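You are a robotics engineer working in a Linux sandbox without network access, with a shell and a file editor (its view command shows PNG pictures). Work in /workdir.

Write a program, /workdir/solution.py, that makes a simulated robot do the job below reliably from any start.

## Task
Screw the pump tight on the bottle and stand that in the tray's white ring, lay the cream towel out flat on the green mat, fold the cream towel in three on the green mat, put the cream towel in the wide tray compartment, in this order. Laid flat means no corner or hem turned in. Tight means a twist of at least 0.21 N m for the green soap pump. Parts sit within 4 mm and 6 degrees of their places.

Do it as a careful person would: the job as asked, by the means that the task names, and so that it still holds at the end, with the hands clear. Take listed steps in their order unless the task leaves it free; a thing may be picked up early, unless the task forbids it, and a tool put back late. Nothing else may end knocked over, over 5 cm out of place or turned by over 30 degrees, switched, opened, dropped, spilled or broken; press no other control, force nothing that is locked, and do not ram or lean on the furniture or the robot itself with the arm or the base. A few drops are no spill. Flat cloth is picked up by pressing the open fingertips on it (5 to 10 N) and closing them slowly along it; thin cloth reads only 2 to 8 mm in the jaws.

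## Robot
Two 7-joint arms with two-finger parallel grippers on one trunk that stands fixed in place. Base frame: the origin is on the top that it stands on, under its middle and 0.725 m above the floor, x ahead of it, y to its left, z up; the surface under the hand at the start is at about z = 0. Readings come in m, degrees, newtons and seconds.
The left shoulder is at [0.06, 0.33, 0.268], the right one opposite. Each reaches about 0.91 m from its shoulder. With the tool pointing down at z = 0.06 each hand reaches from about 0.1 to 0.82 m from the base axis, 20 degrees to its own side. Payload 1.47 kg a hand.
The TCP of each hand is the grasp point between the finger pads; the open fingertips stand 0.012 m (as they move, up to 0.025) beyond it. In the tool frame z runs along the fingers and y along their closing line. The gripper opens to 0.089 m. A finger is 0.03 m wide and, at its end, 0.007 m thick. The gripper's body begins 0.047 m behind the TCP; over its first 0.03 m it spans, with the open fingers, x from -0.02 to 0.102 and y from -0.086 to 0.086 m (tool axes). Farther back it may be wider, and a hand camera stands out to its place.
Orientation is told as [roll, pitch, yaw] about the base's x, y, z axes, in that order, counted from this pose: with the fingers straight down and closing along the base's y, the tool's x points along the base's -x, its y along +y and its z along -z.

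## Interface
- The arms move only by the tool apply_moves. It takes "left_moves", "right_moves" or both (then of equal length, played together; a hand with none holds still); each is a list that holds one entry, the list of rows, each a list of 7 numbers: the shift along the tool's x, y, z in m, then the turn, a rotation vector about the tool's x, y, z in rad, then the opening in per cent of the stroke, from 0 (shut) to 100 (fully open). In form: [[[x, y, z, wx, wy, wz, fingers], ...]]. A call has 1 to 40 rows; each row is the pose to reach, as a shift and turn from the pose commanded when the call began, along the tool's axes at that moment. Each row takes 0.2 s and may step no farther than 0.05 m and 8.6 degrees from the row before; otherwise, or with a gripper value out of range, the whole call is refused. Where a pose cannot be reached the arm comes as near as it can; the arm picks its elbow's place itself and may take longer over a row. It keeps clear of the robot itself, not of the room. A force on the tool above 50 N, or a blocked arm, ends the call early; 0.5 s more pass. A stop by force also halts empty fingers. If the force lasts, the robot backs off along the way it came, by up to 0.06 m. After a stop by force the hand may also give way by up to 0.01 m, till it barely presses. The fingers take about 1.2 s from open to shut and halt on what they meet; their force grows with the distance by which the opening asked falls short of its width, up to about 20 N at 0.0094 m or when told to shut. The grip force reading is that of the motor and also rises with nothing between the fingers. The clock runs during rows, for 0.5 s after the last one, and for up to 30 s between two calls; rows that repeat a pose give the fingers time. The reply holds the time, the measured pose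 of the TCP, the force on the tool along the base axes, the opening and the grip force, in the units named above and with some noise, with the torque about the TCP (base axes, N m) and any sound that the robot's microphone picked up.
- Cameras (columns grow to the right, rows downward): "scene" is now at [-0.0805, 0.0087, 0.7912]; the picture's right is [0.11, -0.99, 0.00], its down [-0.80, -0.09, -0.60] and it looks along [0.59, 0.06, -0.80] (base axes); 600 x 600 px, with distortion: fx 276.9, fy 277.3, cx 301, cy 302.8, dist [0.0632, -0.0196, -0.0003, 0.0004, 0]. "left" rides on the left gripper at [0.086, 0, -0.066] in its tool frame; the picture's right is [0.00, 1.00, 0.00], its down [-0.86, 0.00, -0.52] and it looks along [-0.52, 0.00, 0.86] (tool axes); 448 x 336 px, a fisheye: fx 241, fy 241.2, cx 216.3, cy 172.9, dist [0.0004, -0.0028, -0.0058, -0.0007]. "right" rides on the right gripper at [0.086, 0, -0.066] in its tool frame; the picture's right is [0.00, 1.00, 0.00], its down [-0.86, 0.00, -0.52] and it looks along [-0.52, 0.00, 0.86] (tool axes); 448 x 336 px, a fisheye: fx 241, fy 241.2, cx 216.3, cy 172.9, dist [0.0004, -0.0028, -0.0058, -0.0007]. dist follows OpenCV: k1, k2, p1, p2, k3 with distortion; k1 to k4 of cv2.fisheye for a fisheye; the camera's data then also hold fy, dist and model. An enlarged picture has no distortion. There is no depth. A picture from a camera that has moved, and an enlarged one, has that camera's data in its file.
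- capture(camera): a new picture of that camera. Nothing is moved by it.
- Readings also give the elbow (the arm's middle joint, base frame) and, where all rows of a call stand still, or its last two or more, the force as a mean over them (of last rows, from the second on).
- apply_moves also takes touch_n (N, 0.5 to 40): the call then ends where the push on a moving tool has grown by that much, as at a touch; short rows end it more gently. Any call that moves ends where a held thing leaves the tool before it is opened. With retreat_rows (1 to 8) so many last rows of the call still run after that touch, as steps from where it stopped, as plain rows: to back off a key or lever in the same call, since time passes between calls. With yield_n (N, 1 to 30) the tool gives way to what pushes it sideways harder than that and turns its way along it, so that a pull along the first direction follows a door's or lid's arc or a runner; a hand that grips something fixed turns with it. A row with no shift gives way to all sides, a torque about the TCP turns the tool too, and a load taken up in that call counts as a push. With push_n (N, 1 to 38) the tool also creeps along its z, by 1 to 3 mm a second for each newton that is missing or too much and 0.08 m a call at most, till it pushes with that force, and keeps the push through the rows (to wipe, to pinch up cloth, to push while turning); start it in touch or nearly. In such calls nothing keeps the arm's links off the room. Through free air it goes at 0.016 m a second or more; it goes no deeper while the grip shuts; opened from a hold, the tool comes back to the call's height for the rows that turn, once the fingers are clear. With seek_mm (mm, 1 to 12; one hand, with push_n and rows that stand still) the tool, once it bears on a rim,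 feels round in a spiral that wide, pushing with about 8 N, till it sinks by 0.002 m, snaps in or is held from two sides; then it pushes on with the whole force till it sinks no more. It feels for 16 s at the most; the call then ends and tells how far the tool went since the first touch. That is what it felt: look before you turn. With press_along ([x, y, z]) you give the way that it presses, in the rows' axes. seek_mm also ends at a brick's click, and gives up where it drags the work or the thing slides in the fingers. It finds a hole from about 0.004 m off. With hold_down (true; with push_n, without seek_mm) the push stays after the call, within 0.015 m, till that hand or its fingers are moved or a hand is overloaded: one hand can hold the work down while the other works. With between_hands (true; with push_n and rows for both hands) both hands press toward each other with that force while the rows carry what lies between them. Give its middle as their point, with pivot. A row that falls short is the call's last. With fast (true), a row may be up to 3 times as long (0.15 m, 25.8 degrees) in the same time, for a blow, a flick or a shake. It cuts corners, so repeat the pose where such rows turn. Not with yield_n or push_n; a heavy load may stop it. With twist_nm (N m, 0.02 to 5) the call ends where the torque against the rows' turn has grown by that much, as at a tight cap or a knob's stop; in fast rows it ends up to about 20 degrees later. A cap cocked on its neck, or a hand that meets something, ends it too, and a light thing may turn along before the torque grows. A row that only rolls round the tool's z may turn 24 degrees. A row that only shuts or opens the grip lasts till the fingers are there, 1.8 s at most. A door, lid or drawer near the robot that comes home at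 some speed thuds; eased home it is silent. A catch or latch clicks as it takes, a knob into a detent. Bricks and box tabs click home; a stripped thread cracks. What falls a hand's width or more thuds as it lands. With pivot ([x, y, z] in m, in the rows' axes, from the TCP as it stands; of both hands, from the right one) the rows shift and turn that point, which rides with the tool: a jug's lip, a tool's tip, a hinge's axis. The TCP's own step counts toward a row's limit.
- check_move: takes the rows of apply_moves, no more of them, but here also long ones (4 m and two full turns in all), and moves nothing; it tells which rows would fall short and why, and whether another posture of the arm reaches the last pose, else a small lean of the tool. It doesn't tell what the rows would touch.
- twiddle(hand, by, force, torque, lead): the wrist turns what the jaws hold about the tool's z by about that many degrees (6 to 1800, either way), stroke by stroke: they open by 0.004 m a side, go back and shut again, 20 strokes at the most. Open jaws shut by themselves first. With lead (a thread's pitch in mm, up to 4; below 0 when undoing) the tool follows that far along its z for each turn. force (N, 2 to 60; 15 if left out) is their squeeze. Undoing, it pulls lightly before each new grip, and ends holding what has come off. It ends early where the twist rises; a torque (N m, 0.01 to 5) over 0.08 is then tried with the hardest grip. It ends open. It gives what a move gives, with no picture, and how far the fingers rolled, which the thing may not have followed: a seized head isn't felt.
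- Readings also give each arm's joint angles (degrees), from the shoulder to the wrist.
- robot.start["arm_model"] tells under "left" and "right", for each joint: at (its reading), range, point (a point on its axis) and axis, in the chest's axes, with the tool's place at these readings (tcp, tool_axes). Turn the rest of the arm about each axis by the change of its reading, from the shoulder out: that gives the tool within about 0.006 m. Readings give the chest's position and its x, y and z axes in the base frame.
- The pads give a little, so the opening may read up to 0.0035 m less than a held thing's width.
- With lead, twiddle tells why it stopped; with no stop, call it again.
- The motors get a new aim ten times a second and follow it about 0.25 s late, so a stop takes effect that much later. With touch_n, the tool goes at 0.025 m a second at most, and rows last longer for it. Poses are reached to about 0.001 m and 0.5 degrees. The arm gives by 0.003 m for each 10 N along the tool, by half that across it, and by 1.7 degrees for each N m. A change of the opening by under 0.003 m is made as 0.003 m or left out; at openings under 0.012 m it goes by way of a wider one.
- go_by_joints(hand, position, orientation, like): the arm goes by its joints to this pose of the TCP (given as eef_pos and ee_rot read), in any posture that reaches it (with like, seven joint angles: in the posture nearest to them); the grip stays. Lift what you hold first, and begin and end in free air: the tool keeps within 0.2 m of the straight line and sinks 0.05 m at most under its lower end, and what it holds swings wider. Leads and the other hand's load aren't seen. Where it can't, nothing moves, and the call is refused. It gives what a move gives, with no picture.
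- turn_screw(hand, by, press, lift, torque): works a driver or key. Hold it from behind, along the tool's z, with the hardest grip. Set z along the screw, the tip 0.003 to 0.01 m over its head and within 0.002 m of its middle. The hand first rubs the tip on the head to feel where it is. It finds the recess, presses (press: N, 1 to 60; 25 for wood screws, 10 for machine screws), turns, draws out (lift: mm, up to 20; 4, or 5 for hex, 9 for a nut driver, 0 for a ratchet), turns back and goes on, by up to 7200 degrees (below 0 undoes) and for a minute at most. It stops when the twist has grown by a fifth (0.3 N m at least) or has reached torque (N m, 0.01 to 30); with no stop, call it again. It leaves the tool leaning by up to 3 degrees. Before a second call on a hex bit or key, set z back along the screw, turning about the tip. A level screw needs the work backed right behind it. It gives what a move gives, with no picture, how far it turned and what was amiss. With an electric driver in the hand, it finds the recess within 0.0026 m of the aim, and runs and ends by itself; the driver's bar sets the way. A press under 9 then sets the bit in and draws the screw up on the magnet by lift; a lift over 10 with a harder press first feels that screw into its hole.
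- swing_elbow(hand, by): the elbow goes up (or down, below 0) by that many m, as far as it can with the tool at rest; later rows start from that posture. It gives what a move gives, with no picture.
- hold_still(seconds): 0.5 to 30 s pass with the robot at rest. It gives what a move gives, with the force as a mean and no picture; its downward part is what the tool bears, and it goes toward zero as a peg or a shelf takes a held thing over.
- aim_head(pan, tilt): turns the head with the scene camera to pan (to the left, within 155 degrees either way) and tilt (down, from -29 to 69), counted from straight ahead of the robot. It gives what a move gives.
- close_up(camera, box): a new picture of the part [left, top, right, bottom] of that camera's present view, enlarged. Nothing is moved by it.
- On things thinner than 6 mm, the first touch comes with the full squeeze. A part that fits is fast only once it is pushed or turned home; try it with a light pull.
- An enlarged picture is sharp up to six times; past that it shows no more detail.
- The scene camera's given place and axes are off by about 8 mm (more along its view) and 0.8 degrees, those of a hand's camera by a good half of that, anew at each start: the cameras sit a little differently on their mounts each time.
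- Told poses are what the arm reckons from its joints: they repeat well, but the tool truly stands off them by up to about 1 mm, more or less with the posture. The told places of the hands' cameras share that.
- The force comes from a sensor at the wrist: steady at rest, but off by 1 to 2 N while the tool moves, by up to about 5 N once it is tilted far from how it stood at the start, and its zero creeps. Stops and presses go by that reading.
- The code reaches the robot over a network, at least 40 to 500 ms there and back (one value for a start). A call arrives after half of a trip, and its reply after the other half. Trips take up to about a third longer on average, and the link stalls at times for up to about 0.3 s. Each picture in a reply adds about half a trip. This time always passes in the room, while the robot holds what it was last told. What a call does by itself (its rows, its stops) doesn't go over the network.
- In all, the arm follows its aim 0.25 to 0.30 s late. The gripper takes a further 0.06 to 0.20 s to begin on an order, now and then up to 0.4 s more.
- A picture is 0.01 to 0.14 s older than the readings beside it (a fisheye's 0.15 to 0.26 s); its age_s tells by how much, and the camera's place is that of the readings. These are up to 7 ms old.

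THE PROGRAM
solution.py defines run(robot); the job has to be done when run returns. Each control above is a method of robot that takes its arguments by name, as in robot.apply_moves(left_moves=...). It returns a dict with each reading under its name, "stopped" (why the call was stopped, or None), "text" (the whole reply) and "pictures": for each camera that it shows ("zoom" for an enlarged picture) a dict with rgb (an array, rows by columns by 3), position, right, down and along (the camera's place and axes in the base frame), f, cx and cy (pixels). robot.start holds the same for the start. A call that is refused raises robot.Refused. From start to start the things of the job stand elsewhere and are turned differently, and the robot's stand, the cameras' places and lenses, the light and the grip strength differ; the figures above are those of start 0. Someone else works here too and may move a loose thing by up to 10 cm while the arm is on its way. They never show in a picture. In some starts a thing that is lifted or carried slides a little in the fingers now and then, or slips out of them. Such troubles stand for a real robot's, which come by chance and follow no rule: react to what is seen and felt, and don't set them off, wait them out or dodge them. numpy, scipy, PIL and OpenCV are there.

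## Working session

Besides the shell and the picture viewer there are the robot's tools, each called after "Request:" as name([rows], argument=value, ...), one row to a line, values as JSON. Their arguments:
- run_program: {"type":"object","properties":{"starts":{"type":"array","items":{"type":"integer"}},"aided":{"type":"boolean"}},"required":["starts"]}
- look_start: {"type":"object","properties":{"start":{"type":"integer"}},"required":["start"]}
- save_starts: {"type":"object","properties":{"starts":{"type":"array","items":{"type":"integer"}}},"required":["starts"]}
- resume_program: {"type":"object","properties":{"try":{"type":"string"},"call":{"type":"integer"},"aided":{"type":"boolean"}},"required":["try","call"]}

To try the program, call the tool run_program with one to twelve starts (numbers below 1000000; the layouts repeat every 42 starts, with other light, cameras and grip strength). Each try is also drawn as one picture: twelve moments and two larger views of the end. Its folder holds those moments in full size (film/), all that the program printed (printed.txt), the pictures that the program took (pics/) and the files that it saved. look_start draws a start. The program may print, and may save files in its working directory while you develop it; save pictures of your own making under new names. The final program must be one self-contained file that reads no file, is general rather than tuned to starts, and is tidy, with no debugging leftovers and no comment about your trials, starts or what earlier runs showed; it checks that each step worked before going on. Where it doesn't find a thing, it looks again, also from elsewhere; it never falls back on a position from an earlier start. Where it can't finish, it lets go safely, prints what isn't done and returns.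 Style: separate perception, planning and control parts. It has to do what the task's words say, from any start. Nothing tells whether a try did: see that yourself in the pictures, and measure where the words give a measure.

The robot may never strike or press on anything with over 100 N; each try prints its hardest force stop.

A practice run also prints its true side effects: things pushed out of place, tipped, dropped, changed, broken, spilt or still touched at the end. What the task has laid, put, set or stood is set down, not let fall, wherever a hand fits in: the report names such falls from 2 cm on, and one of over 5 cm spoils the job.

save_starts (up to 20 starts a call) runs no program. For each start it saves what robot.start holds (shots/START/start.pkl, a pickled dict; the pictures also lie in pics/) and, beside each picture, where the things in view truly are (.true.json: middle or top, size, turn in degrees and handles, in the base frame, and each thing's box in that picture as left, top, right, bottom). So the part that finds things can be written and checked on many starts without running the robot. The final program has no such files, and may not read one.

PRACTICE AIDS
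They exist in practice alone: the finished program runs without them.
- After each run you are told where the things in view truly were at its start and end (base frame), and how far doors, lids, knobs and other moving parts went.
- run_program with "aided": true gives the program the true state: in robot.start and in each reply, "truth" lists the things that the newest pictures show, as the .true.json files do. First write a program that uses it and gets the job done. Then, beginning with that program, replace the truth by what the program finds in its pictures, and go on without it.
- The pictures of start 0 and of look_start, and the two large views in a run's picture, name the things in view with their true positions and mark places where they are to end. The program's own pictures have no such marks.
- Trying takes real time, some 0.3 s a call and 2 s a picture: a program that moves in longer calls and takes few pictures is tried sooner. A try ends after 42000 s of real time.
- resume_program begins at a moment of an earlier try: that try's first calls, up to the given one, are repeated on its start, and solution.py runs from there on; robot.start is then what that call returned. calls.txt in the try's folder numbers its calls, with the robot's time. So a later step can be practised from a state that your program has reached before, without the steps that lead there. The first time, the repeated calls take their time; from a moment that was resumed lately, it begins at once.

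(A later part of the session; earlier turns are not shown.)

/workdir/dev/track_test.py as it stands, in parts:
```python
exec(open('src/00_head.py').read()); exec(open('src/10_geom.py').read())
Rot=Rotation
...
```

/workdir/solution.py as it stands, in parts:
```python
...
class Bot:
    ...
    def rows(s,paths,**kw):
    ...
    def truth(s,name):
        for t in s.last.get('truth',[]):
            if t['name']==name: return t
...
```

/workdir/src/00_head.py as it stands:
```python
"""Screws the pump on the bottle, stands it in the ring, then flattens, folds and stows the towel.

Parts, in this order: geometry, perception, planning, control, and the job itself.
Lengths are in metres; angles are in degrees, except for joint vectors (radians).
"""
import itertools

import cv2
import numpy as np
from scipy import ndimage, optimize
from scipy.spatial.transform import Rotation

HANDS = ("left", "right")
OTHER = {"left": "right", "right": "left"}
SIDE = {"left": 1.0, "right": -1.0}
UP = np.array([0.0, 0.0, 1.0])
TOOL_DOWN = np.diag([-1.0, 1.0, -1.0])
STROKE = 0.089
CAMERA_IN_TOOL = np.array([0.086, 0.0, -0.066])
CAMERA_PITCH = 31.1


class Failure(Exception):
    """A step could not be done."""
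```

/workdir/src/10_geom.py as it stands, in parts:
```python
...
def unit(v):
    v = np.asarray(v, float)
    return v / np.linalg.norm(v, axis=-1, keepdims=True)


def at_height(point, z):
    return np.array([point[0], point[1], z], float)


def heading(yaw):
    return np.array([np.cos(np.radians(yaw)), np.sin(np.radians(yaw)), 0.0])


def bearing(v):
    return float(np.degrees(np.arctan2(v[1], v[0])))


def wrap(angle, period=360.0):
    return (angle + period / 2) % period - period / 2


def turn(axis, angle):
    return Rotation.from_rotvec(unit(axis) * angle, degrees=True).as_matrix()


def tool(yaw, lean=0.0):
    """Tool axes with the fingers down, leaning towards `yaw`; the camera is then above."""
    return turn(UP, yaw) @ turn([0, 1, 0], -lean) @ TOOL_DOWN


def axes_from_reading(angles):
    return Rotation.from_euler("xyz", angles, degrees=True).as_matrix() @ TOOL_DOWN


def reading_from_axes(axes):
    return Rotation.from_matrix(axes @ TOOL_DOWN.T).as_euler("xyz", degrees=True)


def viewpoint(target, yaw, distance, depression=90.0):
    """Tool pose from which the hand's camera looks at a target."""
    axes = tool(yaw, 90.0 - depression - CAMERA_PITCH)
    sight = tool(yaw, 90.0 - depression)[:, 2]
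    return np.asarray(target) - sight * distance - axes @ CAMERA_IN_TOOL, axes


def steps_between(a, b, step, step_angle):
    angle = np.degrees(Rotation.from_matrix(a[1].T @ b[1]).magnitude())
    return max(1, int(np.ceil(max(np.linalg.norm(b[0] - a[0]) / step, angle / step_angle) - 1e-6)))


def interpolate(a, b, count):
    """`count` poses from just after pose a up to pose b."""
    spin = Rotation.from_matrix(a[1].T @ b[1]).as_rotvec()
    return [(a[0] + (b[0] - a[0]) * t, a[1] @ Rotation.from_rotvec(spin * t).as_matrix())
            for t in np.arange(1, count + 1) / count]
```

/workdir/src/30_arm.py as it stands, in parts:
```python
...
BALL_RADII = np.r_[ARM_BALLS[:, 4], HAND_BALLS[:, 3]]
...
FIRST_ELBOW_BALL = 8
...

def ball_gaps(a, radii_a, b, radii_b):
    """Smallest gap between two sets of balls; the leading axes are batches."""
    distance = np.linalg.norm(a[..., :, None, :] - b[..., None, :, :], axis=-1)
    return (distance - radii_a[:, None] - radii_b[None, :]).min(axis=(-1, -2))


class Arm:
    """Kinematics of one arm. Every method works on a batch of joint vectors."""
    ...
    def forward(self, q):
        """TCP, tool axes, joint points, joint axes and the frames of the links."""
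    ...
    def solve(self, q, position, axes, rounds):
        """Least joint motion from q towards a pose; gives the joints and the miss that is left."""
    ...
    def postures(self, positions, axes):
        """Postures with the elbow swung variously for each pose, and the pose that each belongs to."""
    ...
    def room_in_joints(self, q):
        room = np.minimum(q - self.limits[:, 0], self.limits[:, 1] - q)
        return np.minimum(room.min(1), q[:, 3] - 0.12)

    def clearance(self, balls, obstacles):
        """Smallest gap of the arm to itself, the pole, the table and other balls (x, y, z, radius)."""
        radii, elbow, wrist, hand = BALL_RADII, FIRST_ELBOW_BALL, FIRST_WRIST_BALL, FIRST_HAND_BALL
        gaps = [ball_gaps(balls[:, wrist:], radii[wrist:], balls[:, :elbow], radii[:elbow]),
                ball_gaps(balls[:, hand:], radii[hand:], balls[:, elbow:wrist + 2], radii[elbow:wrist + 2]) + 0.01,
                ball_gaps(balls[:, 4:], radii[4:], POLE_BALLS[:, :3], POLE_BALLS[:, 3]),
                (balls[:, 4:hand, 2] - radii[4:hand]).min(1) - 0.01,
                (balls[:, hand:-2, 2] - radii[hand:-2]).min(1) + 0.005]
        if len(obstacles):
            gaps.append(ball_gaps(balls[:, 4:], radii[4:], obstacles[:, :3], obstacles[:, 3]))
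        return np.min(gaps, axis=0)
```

View /workdir/v/t.jpg

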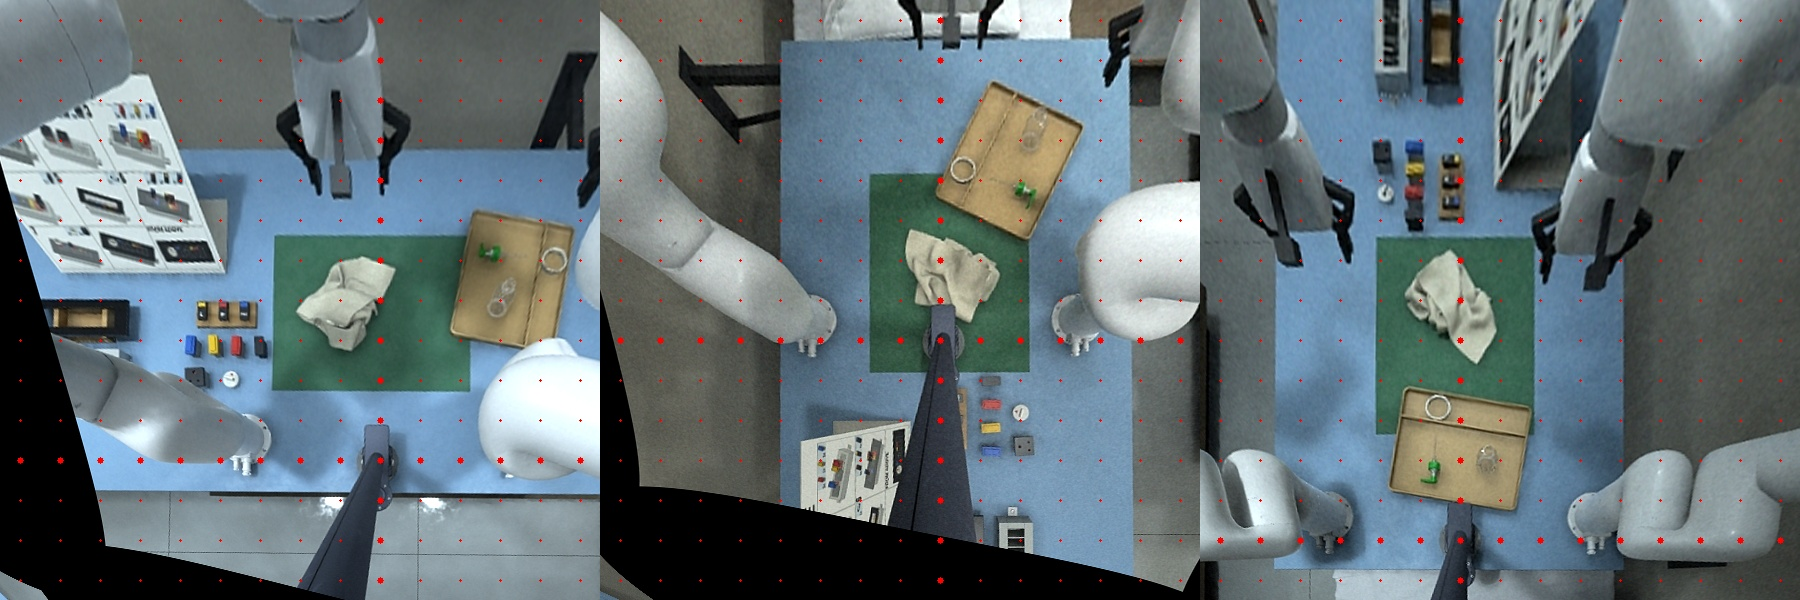

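```bash
cd /workdir; python3 - <<'E'
s=open('src/30_arm.py').read()
s=s.replace('''    def clearance(self, balls, obstacles):
        """Smallest gap of the arm to itself, the pole, the table and other balls (x, y, z, radius)."""''','''    def clearance(self, balls):
        """Smallest gap of the arm to itself, the pole and the table."""''')
s=s.replace('''        if len(obstacles):
            gaps.append(ball_gaps(balls[:, 4:], radii[4:], obstacles[:, :3], obstacles[:, 3]))
''','')
open('src/30_arm.py','w').write(s)
s=open('src/10_geom.py').read()
s=s.replace('''    axes = tool(yaw, 90.0 - depression - CAMERA_PITCH)''','''    axes = tool(yaw, 90.0 - depression - SIGHT_PITCH)''')
s=s.replace('''def steps_between''','''class Box:
    """A level rectangle; its first side runs along `yaw`."""

    def __init__(self, centre, yaw, size):
        self.centre, self.yaw, self.size = at_height(centre, 0.0), float(yaw), np.asarray(size, float)
        self.along, self.across = heading(yaw), heading(yaw + 90)

    def local(self, points):
        offset = np.asarray(points)[..., :2] - self.centre[:2]
        return np.stack([offset @ self.along[:2], offset @ self.across[:2]], -1)

    def world(self, u, v, z=0.0):
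        u, v = np.asarray(u, float)[..., None], np.asarray(v, float)[..., None]
        return self.centre + u * self.along + v * self.across + z * UP

    def corners(self, z=0.0):
        return self.world(np.array([1, -1, -1, 1]) * self.size[0] / 2, np.array([1, 1, -1, -1]) * self.size[1] / 2, z)

    def distance(self, points):
        """Level distance to the outline, negative inside."""
        excess = np.abs(self.local(points)) - self.size / 2
        return np.linalg.norm(np.maximum(excess, 0), axis=-1) + np.minimum(excess.max(-1), 0)


def steps_between''')
open('src/10_geom.py','w').write(s)
s=open('src/00_head.py').read()
s=s.replace("CAMERA_PITCH = 31.1","SIGHT_PITCH = 17.0          # from the tool's z to the middle of the view that the fingers leave free")
open('src/00_head.py','w').write(s)
E
cat > src/35_plan.py <<'E'
# ---------------------------------------------------------------- planning: motions

class Room:
    """Where the arms may go: low over the known work area only, and clear of the things in it."""

    SAFE_HEIGHT = 0.36
    LOW_HEIGHT = 0.05

    def __init__(self):
        self.mat = self.tray = None
        self.things = {}

    def gap(self, balls, ignore=()):
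        centres, radii = balls[:, 4:], BALL_RADII[4:]
        x, y, z = centres[..., 0], centres[..., 1], centres[..., 2] - radii
        within = np.minimum(0.62 - np.abs(y) - radii, 0.95 - x - radii)
        low = np.minimum(np.minimum(0.43 - x - radii, x - radii + 0.17), z - self.LOW_HEIGHT)
        if self.mat is not None:
            off = self.mat.distance(centres)
            low = np.maximum(low, np.maximum(0.06 - off, np.minimum(0.11 - off - radii, z - self.LOW_HEIGHT)))
        if self.tray is not None:
            near = 0.33 - self.tray.distance(centres) - radii
            low = np.maximum(low, near)
            if abs(self.tray.centre[1]) > 0.25:
                within = np.where(y * self.tray.centre[1] > 0, np.maximum(within, near), within)
        gaps = [within.min(1), np.maximum(low, z - self.SAFE_HEIGHT).min(1)]
        for name, thing in self.things.items():
            if name not in ignore:
                gaps.append(ball_gaps(centres, radii, thing[:, :3], thing[:, 3]))
        return np.min(gaps, axis=0)


class Plan:
    """One chosen way through a script: its number, its poses and the joints along them."""

    def __init__(self, index, poses, joints, merit):
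        self.index, self.poses, self.joints, self.merit = index, poses, joints, merit


class Planner:
    """Chooses among scripts (lists of tool poses) by rehearsing them on the model of the arms."""

    def __init__(self, start, room):
        self.arms = {hand: Arm(start, hand) for hand in HANDS}
        self.room = room

    @staticmethod
    def _counts(*script_sets):
        return [max(steps_between(s[i], s[i + 1], 0.07, 16.0) for scripts in script_sets for s in scripts)
                for i in range(len(script_sets[0][0]) - 1)]

    def _rehearse(self, hand, scripts, counts, now, from_here, costs, ignore, other):
        """Feasible runs of the scripts, best first: script numbers, joints, balls and merits."""
        arm = self.arms[hand]
        paths = [s[:1] + [pose for a, b, n in zip(s, s[1:], counts) for pose in interpolate(a, b, n)] for s in scripts]
        positions = np.array([[pose[0] for pose in path] for path in paths])
        axes = np.array([[pose[1] for pose in path] for path in paths])
        if from_here:
            q, owner = np.tile(now, (len(scripts), 1)), np.arange(len(scripts))
        else:
            q, owner = arm.postures(positions[:, 0], axes[:, 0])
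        other_balls = None if other is None else self.arms[OTHER[hand]].balls(other[None])[0]
        joints, balls = np.zeros((len(q), 0, 7)), np.zeros((len(q), 0, len(BALL_RADII), 3))
        ease = np.tile([1.0, 1.0], (len(q), 1))
        for k in range(positions.shape[1]):
            if not len(q):
                break
            q, miss = arm.solve(q, positions[owner, k], axes[owner, k], 3)
            b = arm.balls(q)
            gap = np.minimum(arm.clearance(b), self.room.gap(b, ignore))
            if other_balls is not None:
                gap = np.minimum(gap, ball_gaps(b, BALL_RADII, other_balls, BALL_RADII))
            if k or not from_here:
                ease = np.minimum(ease, np.stack([gap, arm.room_in_joints(q)], 1))
            keep = (miss < 0.004) & (ease[:, 0] > 0) & (ease[:, 1] > 0.01)
            joints, balls = np.concatenate([joints, q[:, None]], 1)[keep], np.concatenate([balls, b[:, None]], 1)[keep]
            q, owner, ease = q[keep], owner[keep], ease[keep]
        if not len(q):
            return owner, joints, balls, np.zeros(0)
        merit = (40 * np.minimum(ease[:, 0], 0.035) + 3 * np.minimum(ease[:, 1], 0.35)
                 + 4 * np.minimum(balls[:, :, FIRST_ELBOW_BALL, 2].min(1), 0.52)
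                 - 0.12 * np.linalg.norm(joints[:, 0] - now, axis=1) - np.asarray(costs)[owner])
        order = np.argsort(-merit)
        return owner[order], joints[order], balls[order], merit[order]

    def one(self, hand, scripts, now, costs=None, from_here=False, ignore=(), beside=True):
        """Plans for one hand, best first; with `beside` the other arm stays where it is."""
        costs = np.zeros(len(scripts)) if costs is None else costs
        owner, joints, _, merit = self._rehearse(hand, scripts, self._counts(scripts), now[hand], from_here, costs,
                                                 ignore, now[OTHER[hand]] if beside else None)
        return [Plan(int(i), scripts[i], q, m) for i, q, m in zip(owner, joints, merit)]

    def both(self, scripts, now, costs=None, from_here=(), ignore=()):
        """The best pair of plans for both hands moving together, or None."""
        counts = self._counts(*scripts.values())
        runs = {}
        for hand in HANDS:
            cost = np.zeros(len(scripts[hand])) if costs is None else costs[hand]
            run = self._rehearse(hand, scripts[hand], counts, now[hand], hand in from_here, cost, ignore, None)
            if not len(run[0]):
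                return None
            spread = np.argsort([np.sum(run[0][:i] == script) for i, script in enumerate(run[0])], kind="stable")
            runs[hand] = [part[spread[:36]] for part in run]
        left, right = runs["left"], runs["right"]
        first = FIRST_ELBOW_BALL
        gaps = np.array([ball_gaps(b[None, :, first:], BALL_RADII[first:], right[2][:, :, first:],
                                   BALL_RADII[first:]).min(1) for b in left[2]])
        for hand, shape in (("left", (-1, 1)), ("right", (1, -1))):
            base = runs[OTHER[hand]][2][0, 0, :first]
            gaps = np.minimum(gaps, ball_gaps(runs[hand][2], BALL_RADII, base, BALL_RADII[:first]).min(1).reshape(shape))
        merit = np.where(gaps > 0, left[3][:, None] + right[3][None, :] + 60 * np.minimum(gaps, 0.04), -np.inf)
        best = np.unravel_index(np.argmax(merit), merit.shape)
        if not np.isfinite(merit[best]):
            return None
        return {hand: Plan(int(runs[hand][0][i]), scripts[hand][runs[hand][0][i]], runs[hand][1][i], merit[best])
                for hand, i in zip(HANDS, best)}

    def swing_gap(self, hand, start, goal, other, ignore=()):
        """Smallest gap on the way when all joints go evenly from one posture to another."""
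        arm = self.arms[hand]
        balls = arm.balls(np.linspace(start, goal, 24)[1:-1])
        other_balls = self.arms[OTHER[hand]].balls(other[None])[0]
        return min(arm.clearance(balls).min(), self.room.gap(balls, ignore).min(),
                   ball_gaps(balls, BALL_RADII, other_balls, BALL_RADII).min())

    def route(self, hand, goal, now, ignore=()):
        """Postures that lead to the goal posture: straight if that is clear, else by a higher way."""
        arm, start, other = self.arms[hand], now[hand], now[OTHER[hand]]
        if self.swing_gap(hand, start, goal, other, ignore) > 0.012:
            return [goal]
        ends = np.array([start, goal])
        tcp, axes = arm.forward(ends)[:2]
        raised, _ = arm.solve(ends, np.column_stack([tcp[:, :2], np.maximum(tcp[:, 2] + 0.05, 0.36)]), axes, 12)
        raised = np.where(arm.room_in_joints(raised)[:, None] > 0, raised, ends)
        rests = [np.r_[REST_POSTURE[:6], roll] for roll in (0.0, np.clip(start[6], -2, 2), np.clip(goal[6], -2, 2))]
        routes = [[], [raised[0]], [raised[1]], [raised[0], raised[1]]] + [[rest] for rest in rests]
        routes += [[raised[0], rest, raised[1]] for rest in rests]

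        def worth(stops):
            way = [start] + stops + [goal]
            gap = min(self.swing_gap(hand, a, b, other, ignore) for a, b in zip(way, way[1:]))
            return min(gap, 0.015) - 0.001 * len(stops)
        return max(routes, key=worth) + [goal]


E
python3 - <<'E'
s=open('/workdir/src/30_arm.py').read()
s=s.replace("\n\ndef ball_gaps","REST_POSTURE = np.radians([0, -32, 0, 118, 0, 94, 0])\n\n\ndef ball_gaps",1)
open('/workdir/src/30_arm.py','w').write(s)
E
cat > src/40_rig.py <<'E'
# ---------------------------------------------------------------- control

def percent(opening):
    return float(np.clip(100 * opening / STROKE, 0, 100))


def tip_reach(opening):
    """How far the fingertips stand beyond the TCP."""
    return float(np.interp(opening, [0, 0.03, 0.058, 0.08, 0.089], [0.025, 0.0245, 0.0215, 0.0160, 0.012]))


class Rig:
    """The robot, commanded in the base frame."""

    def __init__(self, robot, planner):
        self.robot, self.planner = robot, planner
        self.reply = robot.start
        self.grip = {hand: 100.0 if self.gap(hand) > 0.02 else 0.0 for hand in HANDS}

    def pose(self, hand):
        return np.array(self.reply[hand + "_eef_pos"]), axes_from_reading(self.reply[hand + "_ee_rot"])

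    def gap(self, hand):
        return self.reply[hand + "_finger_gap"]

    def force(self, hand):
        return np.array(self.reply[hand + "_force"])

    def torque(self, hand):
        return np.array(self.reply[hand + "_wrist_torque"])

    def joints(self):
        return {hand: np.radians(self.reply[hand + "_joint angles"]) for hand in HANDS}

    def stopped(self):
        return self.reply["stopped"] or ""

    def lost_hold(self):
        return "left the tool" in self.stopped()

    def fell_short(self):
        return "out of reach" in self.reply["text"]

    def wait(self, seconds):
        self.reply = self.robot.hold_still(seconds=seconds)

    def send(self, rows, **options):
        """Plays rows that are given in the tool frames; False if the call ended early."""
        self.reply = self.robot.apply_moves(**{hand + "_moves": [r] for hand, r in rows.items()}, **options)
        for hand, r in rows.items():
            self.grip[hand] = r[-1][6]
        return not (self.stopped() or self.fell_short())

    def _rows(self, hand, poses, grip):
        origin, axes = self.pose(hand)
        return [[*map(float, axes.T @ (p - origin)), *map(float, Rotation.from_matrix(axes.T @ r).as_rotvec()), grip]
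                for p, r in poses]

    def follow(self, scripts, step=0.04, step_angle=7.5, grips=None, rest=0, **options):
        """Takes each hand through its list of poses, together; False if they didn't get through."""
        ways = {hand: [self.pose(hand)] + list(poses) for hand, poses in scripts.items()}
        counts = [max(steps_between(way[i], way[i + 1], step, step_angle) for way in ways.values())
                  for i in range(len(next(iter(scripts.values()))))]
        tracks = {hand: [pose for a, b, n in zip(way, way[1:], counts) for pose in interpolate(a, b, n)] + way[-1:] * rest
                  for hand, way in ways.items()}
        grips = {**self.grip, **(grips or {})}
        for first in range(0, sum(counts) + rest, 40):
            if not self.send({hand: self._rows(hand, track[first:first + 40], grips[hand])
                              for hand, track in tracks.items()}, **options):
                return False
        return True

    def move(self, hand, *poses, grip=None, **options):
        return self.follow({hand: poses}, grips=None if grip is None else {hand: grip}, **options)

    def shift(self, hand, offset, **options):
        position, axes = self.pose(hand)
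        return self.move(hand, (position + offset, axes), **options)

    def set_fingers(self, hands, *grips, **options):
        """Opens or shuts through the given openings (per cent) with the tools at rest."""
        return self.send({hand: [[0.0] * 6 + [float(g)] for g in grips] for hand in hands}, **options)

    def swing_to(self, hand, posture, ignore=()):
        """Goes by the joints to a posture, in free air."""
        arm = self.planner.arms[hand]
        if np.abs(posture - self.joints()[hand]).max() < 0.02:
            return True
        for q in self.planner.route(hand, posture, self.joints(), ignore):
            tcp, axes = arm.forward(q[None])[:2]
            try:
                self.reply = self.robot.go_by_joints(hand=hand, position=tcp[0].tolist(), like=np.degrees(q).tolist(),
                                                     orientation=reading_from_axes(axes[0]).tolist())
            except self.robot.Refused:
                return False
            if self.stopped():
                return False
        return True

    def begin(self, hand, plans, ignore=()):
        """Brings the hand to the first pose of the best plan that it can get to, and gives that plan."""
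        for plan in plans[:1] + plans[1:24:4]:
            if self.swing_to(hand, plan.joints[0], ignore):
                return plan
            if self.lost_hold():
                break
        raise Failure(f"the {hand} arm finds no way")

    def rest(self, hand):
        return self.swing_to(hand, REST_POSTURE)

    def picture(self, camera, around=None, radius=None):
        """A picture; with `around`, enlarged on a ball of that radius about that point."""
        if around is None:
            return Picture(self.robot.capture(camera=camera)["pictures"][camera])
        view = Picture(self.robot.start["pictures"][camera])
        if camera in HANDS:
            view = view.carried(self._start_pose(camera), self.pose(camera))
        u, v = view.project(around)
        half = view.f * np.arctan(radius / np.linalg.norm(around - view.position))
        height, width = view.rgb.shape[:2]
        half = min(half, height / 2)
        u, v = np.clip(u, half, width - half), np.clip(v, half, height - half)
        box = [int(round(e)) for e in (u - half, v - half, u + half, v + half)]
        return Picture(self.robot.close_up(camera=camera, box=box)["pictures"]["zoom"])

    def _start_pose(self, hand):
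        start = self.robot.start
        return np.array(start[hand + "_eef_pos"]), axes_from_reading(start[hand + "_ee_rot"])


E
cat > src/20_pic.py <<'E'
# ---------------------------------------------------------------- perception: pictures

class Picture:
    """A picture with its camera."""

    def __init__(self, data):
        self.data = data
        self.rgb, self.f = data["rgb"], data["f"]
        self.position = np.asarray(data["position"], float)
        self.axes = np.array([data["right"], data["down"], data["along"]], float).T
        self.focal = np.array([data["f"], data.get("fy", data["f"])])
        self.middle = np.array([data["cx"], data["cy"]])
        self.dist, self.fisheye = data.get("dist"), data.get("model") == "fisheye"

    def placed(self, position, axes):
        return Picture({**self.data, "position": position, "right": axes[:, 0], "down": axes[:, 1], "along": axes[:, 2]})

    def carried(self, old, new):
        """The same camera after its hand has gone from one pose to another."""
        change = new[1] @ old[1].T
        return self.placed(new[0] + change @ (self.position - old[0]), change @ self.axes)

    def project(self, points):
        x, y, z = np.moveaxis((np.asarray(points, float) - self.position) @ self.axes, -1, 0)
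        k = self.dist
        if self.fisheye:
            radius = np.hypot(x, y) + 1e-12
            angle = np.arctan2(radius, z)
            square = np.minimum(angle, 1.3) ** 2
            scale = angle * (1 + square * (k[0] + square * (k[1] + square * (k[2] + square * k[3])))) / radius
            u, v = x * scale, y * scale
        else:
            u, v = x / np.maximum(z, 1e-3), y / np.maximum(z, 1e-3)
            if k is not None:
                square = np.minimum(u * u + v * v, 2.5)
                scale = 1 + square * (k[0] + square * (k[1] + square * k[4]))
                u, v = (u * scale + 2 * k[2] * u * v + k[3] * (square + 2 * u * u),
                        v * scale + 2 * k[3] * u * v + k[2] * (square + 2 * v * v))
        return np.stack([u, v], -1) * self.focal + self.middle

    def sample(self, points, image=None):
        """Colours seen at a grid of points; black where they are out of view."""
        uv = np.clip(self.project(points), -1e4, 1e4).astype(np.float32)
        return cv2.remap(self.rgb if image is None else image, uv[..., 0], uv[..., 1], cv2.INTER_LINEAR)


E
cat > dev/hooks.py <<'E'
import pickle as _pk, time as _tm, traceback as _tb
np.set_printoptions(precision=4,suppress=True,linewidth=200)
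_LOG=open('log.txt','w')
def log(*a): print(*a,file=_LOG,flush=True)
class Spy:
    def __init__(s,r):
        s._r=r; s.start=r.start; s.Refused=r.Refused; s.n=0; s.t0=_tm.time(); s.truth={}; s.last=r.start; s.keep=[]; s._note(r.start)
    def _note(s,r):
        for t in r.get('truth',[]): s.truth[t['name']]=t
    def __getattr__(s,name):
        f=getattr(s._r,name)
        def call(**k):
            s.n+=1
            try: r=f(**k)
            except s.Refused as e:
                log(f'#{s.n} {name} REFUSED {str(e)[:250]}'); raise
            s._note(r)
            if name in('capture','close_up'):
                pic=r['pictures'][k['camera'] if name=='capture' else 'zoom']
                cv2.imwrite(f'p{s.n:03d}.png',pic['rgb'][:,:,::-1])
                _pk.dump(dict(pic=pic,camera=k['camera'],truth=dict(s.truth),reply={a:b for a,b in s.last.items() if a not in('pictures','text')}),open(f'p{s.n:03d}.pkl','wb'))
                log(f'#{s.n} {name} {k}')
            elif 'clock' in r:
                s.last=r
                hs=[h for h in HANDS if h+'_moves' in k or k.get('hand')==h] or HANDS
                o={a:b for a,b in k.items() if not a.endswith('_moves') and a not in('position','orientation','like','hand')}
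                ex=[x[:170] for x in r['text'].split('\n') if not x.startswith(('left_','right_','clock','chest','head')) and 'joints allow' not in x]
                for h in hs:
                    log(f"#{s.n} {name[:5]} {o or ''} t={r['clock']}/{_tm.time()-s.t0:.0f} {h[0]} p={r[h+'_eef_pos']} r={r[h+'_ee_rot']} F={r[h+'_force']} T={r[h+'_wrist_torque']} g={r[h+'_finger_gap']}/{r[h+'_grasp_force']}".replace(', ',','))
                if ex: log('      >>',ex)
            else: log(f'#{s.n} {name}',r['text'][:250])
            return r
        return call
def tw(spy):
    t=spy.truth.get('cream towel')
    if t: log('   towel',t['own_corners'],t['lies_open'],t['top_z'])
    return t
def tp(spy):
    for n in('green soap pump','ribbed bottle'):
        t=spy.truth.get(n)
        if t: log('   ',n,t['centre'],'yaw',t['yaw'],'tilt',t['tilt'],{k:v for k,v in t.items() if k not in('name','centre','yaw','tilt','size','foot_top_z','box')})
def true_room(spy):
    room=Room(); T=spy.truth
    room.mat=Box(T['green mat']['top'],T['green mat']['yaw'],T['green mat']['size'])
    t=T['washstand tray']; room.tray=Box(t['centre'],t['yaw'],t['size'][:2])
    if 'ribbed bottle' in T:
        c=T['ribbed bottle']['centre']; room.things['bottle']=np.array([[c[0],c[1],z,r] for z,r in((0.025,0.028),(0.055,0.028),(0.085,0.018))])
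    return room
E
cat > mk.sh <<'E'
#!/bin/bash
# mk.sh experiment.py : library + hooks + experiment
cd /workdir; cat src/[0-8]*.py dev/hooks.py "$@" > solution.py; python3 -m py_compile solution.py && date
E
chmod +x mk.sh
cat > dev/e5.py <<'E'
def exp_pump(spy,rig,pl,room,var):
    T=spy.truth; P=T['green soap pump']; B=at_height(T['ribbed bottle']['centre'],0)
    a=unit(at_height(T['green soap pump head']['centre'],0)-at_height(P['centre'],0)); a=heading(P['yaw']+90)*np.sign(heading(P['yaw']+90)@a)
    C=np.array(P['centre'])+0.034*a
    hand='right' if C[1]<0.03 else 'left'; o=OTHER[hand]
    rig.rest(o); rig.rest(hand)
    beta=20; depth=0.0145
    R=tool(bearing(-a),beta); g=C-R[:,2]*depth+UP*0.0015
    plan=rig.begin(hand,pl.one(hand,[[(g+UP*0.2,R),(g,R),(g+UP*0.2,R)]],rig.joints()))
    rig.move(hand,(g+UP*0.04,R),grip=55); rig.move(hand,(g,R),step=0.015)
    rig.set_fingers([hand],0); tp(spy)
    p,Rm=rig.pose(hand); cl=Rm.T@(C-p); cl[1]=0; al=Rm.T@a
    rig.move(hand,(g+UP*0.2,R)); tp(spy); rig.picture(hand)
    sc=[]
    for yaw in range(0,360,15):
        R=tool(yaw,90-beta); f=lambda z:(B+UP*z-R@cl,R)
        sc.append([f(0.22),f(0.098),(f(0.098)[0]-R[:,2]*0.06,R),(f(0.22)[0]-R[:,2]*0.06,R)])
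    plan=rig.begin(hand,pl.one(hand,sc,rig.joints(),ignore=['bottle'])); log('insert yaw',plan.index*15,np.degrees(plan.joints[0]).round())
    R=plan.poses[0][1]; f=lambda z:(B+UP*z-R@cl,R)
    rig.move(hand,f(0.19)); tp(spy); rig.picture(hand)
    rig.move(hand,f(0.112),step=0.02); tp(spy); rig.picture(hand)
    rig.move(hand,f(0.085),step=0.004,touch_n=2.5); tp(spy)
    rig.set_fingers([hand],70); tp(spy)
    rig.move(hand,*plan.poses[2:]); tp(spy)
    rig.picture(hand,B+UP*0.09,0.08)
    # nozzle along the former closing line
    noz=plan.index*15+90
    sc=[]
    for y0 in(noz,noz+180):
        sc.append([(B+UP*0.24,tool(y0)),(B+UP*0.11,tool(y0)),(B+UP*0.11,tool(y0-90)),(B+UP*0.11,tool(y0-180))])
    plan=rig.begin(hand,pl.one(hand,sc,rig.joints(),ignore=['bottle'])); R=plan.poses[0][1]
    zc=spy.truth['green soap pump']['centre'][2]+0.034
    B=at_height(spy.truth['ribbed bottle']['centre'],0)
    rig.move(hand,(B+UP*(zc+0.017),R),grip=100,step=0.03); rig.picture(hand)
    for k in range(5):
        rig.set_fingers([hand],0); tp(spy)
        rig.send({hand:[[0,0,0,0,0,0,0]]*2+[[0,0,0,0,0,float(np.radians(12*i)),0] for i in range(1,16)]},push_n=var,twist_nm=0.2); tp(spy)
        if k in(0,4): rig.picture(hand)
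        rig.set_fingers([hand],100)
        p,Rm=rig.pose(hand); ang=wrap(bearing(R[:,0])-bearing(Rm[:,0])-90)+90
        rig.send({hand:[[0,0,0,0,0,-float(np.radians(ang*i/9)),100] for i in range(1,10)]})
        zc=spy.truth['green soap pump']['centre'][2]+0.034; B=at_height(spy.truth['ribbed bottle']['centre'],0)
        rig.move(hand,(B+UP*(zc+0.017),R))
    rig.move(hand,(B+UP*0.24,R))
    rig.picture('scene',B+UP*0.07,0.1)

def pinch(rig,hands,g0=80,push=8):
    rig.follow({h:[(at_height(rig.pose(h)[0],0.008),rig.pose(h)[1])] for h in hands},step=0.01,touch_n=3)
    rig.set_fingers(hands,g0,60,40,20,0,push_n=push)

def exp_towel(spy,rig,pl,room,var):
    t=tw(spy); C=np.array(t['own_corners'])
    hand='left'; o='right'; rig.rest(o)
    d=turn(UP,-45)@unit(at_height(C[3]-C[2],0)); xy=C[2]+d*0.025
    sc=[[(at_height(xy,0.2),tool(y)),(at_height(xy,0.02),tool(y)),(at_height(xy,0.5),tool(y))] for y in(bearing(d)+90,bearing(d)-90)]
    plan=rig.begin(hand,pl.one(hand,sc,rig.joints())); R=plan.poses[0][1]
    rig.move(hand,(at_height(xy,0.04),R),grip=80); pinch(rig,[hand])
    M=room.mat.centre
    rig.move(hand,(at_height(xy,0.2),R),(M+[0,0.0,0.52],R),rest=5); t=tw(spy)
    C=np.array(t['own_corners']); v=bearing(C[1]-C[0]); log('0->1 bearing',v,'d',bearing(d),'3',bearing(C[3]-C[2]))
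    # drag along +y; turn so that 0->1 has the wished bearing
    rot=wrap(var-v); y0=bearing(-R[:,0])
    sc=[[rig.pose(hand)]+[(M+[0,-0.08*k/4,0.52],tool(y0+r*k/4)) for k in(1,2,3,4)] for r in(rot,rot-360*np.sign(rot))]
    plan=pl.one(hand,sc,rig.joints(),costs=[0,1],from_here=True)[0]; R=plan.poses[-1][1]
    rig.move(hand,*plan.poses[1:],rest=5); t=tw(spy); C=np.array(t['own_corners']); log('0->1 bearing',bearing(C[1]-C[0]))
    rig.picture('scene',M+[0,-0.08,0.25],0.32)
    rig.move(hand,(M+[0,-0.08,0.49],R),(M+[0,0.02,0.42],R),(M+[0,0.24,0.22],R),step=0.025,rest=2); tw(spy)
    rig.picture('scene',M+[0,0.05,0.05],0.32)
    rig.move(hand,(M+[0,0.3,0.10],R),(M+[0,0.24,0.035],R),step=0.025); tw(spy)
    rig.set_fingers([hand],70); rig.shift(hand,UP*0.2); rig.rest(hand); tw(spy)
    rig.picture('scene',M,0.32)

def run(robot):
    spy=Spy(robot); room=true_room(spy); pl=Planner(robot.start,room); rig=Rig(spy,pl)
    x=tuple(spy.truth['washstand tray']['centre'][:2])
    V={(0.563,-0.204):(exp_pump,3),(0.544,-0.109):(exp_pump,6),(0.458,-0.25):(exp_pump,10),(0.227,0.002):(exp_pump,6),
       (0.34,-0.32):(exp_towel,0),(0.453,-0.31):(exp_towel,180),(0.458,-0.331):(exp_towel,45),(0.465,-0.316):(exp_towel,225),(0.316,-0.343):(exp_towel,135),(0.494,-0.329):(exp_towel,315),(0.384,-0.351):(exp_towel,0),(0.347,-0.335):(exp_towel,180)}
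    f,var=V[min(V,key=lambda k:np.hypot(k[0]-x[0],k[1]-x[1]))]
    try: f(spy,rig,pl,room,var)
    except Exception: log(_tb.format_exc()); print('EXC')
E
./mk.sh dev/e5.py
```

```text
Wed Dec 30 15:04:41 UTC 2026
```

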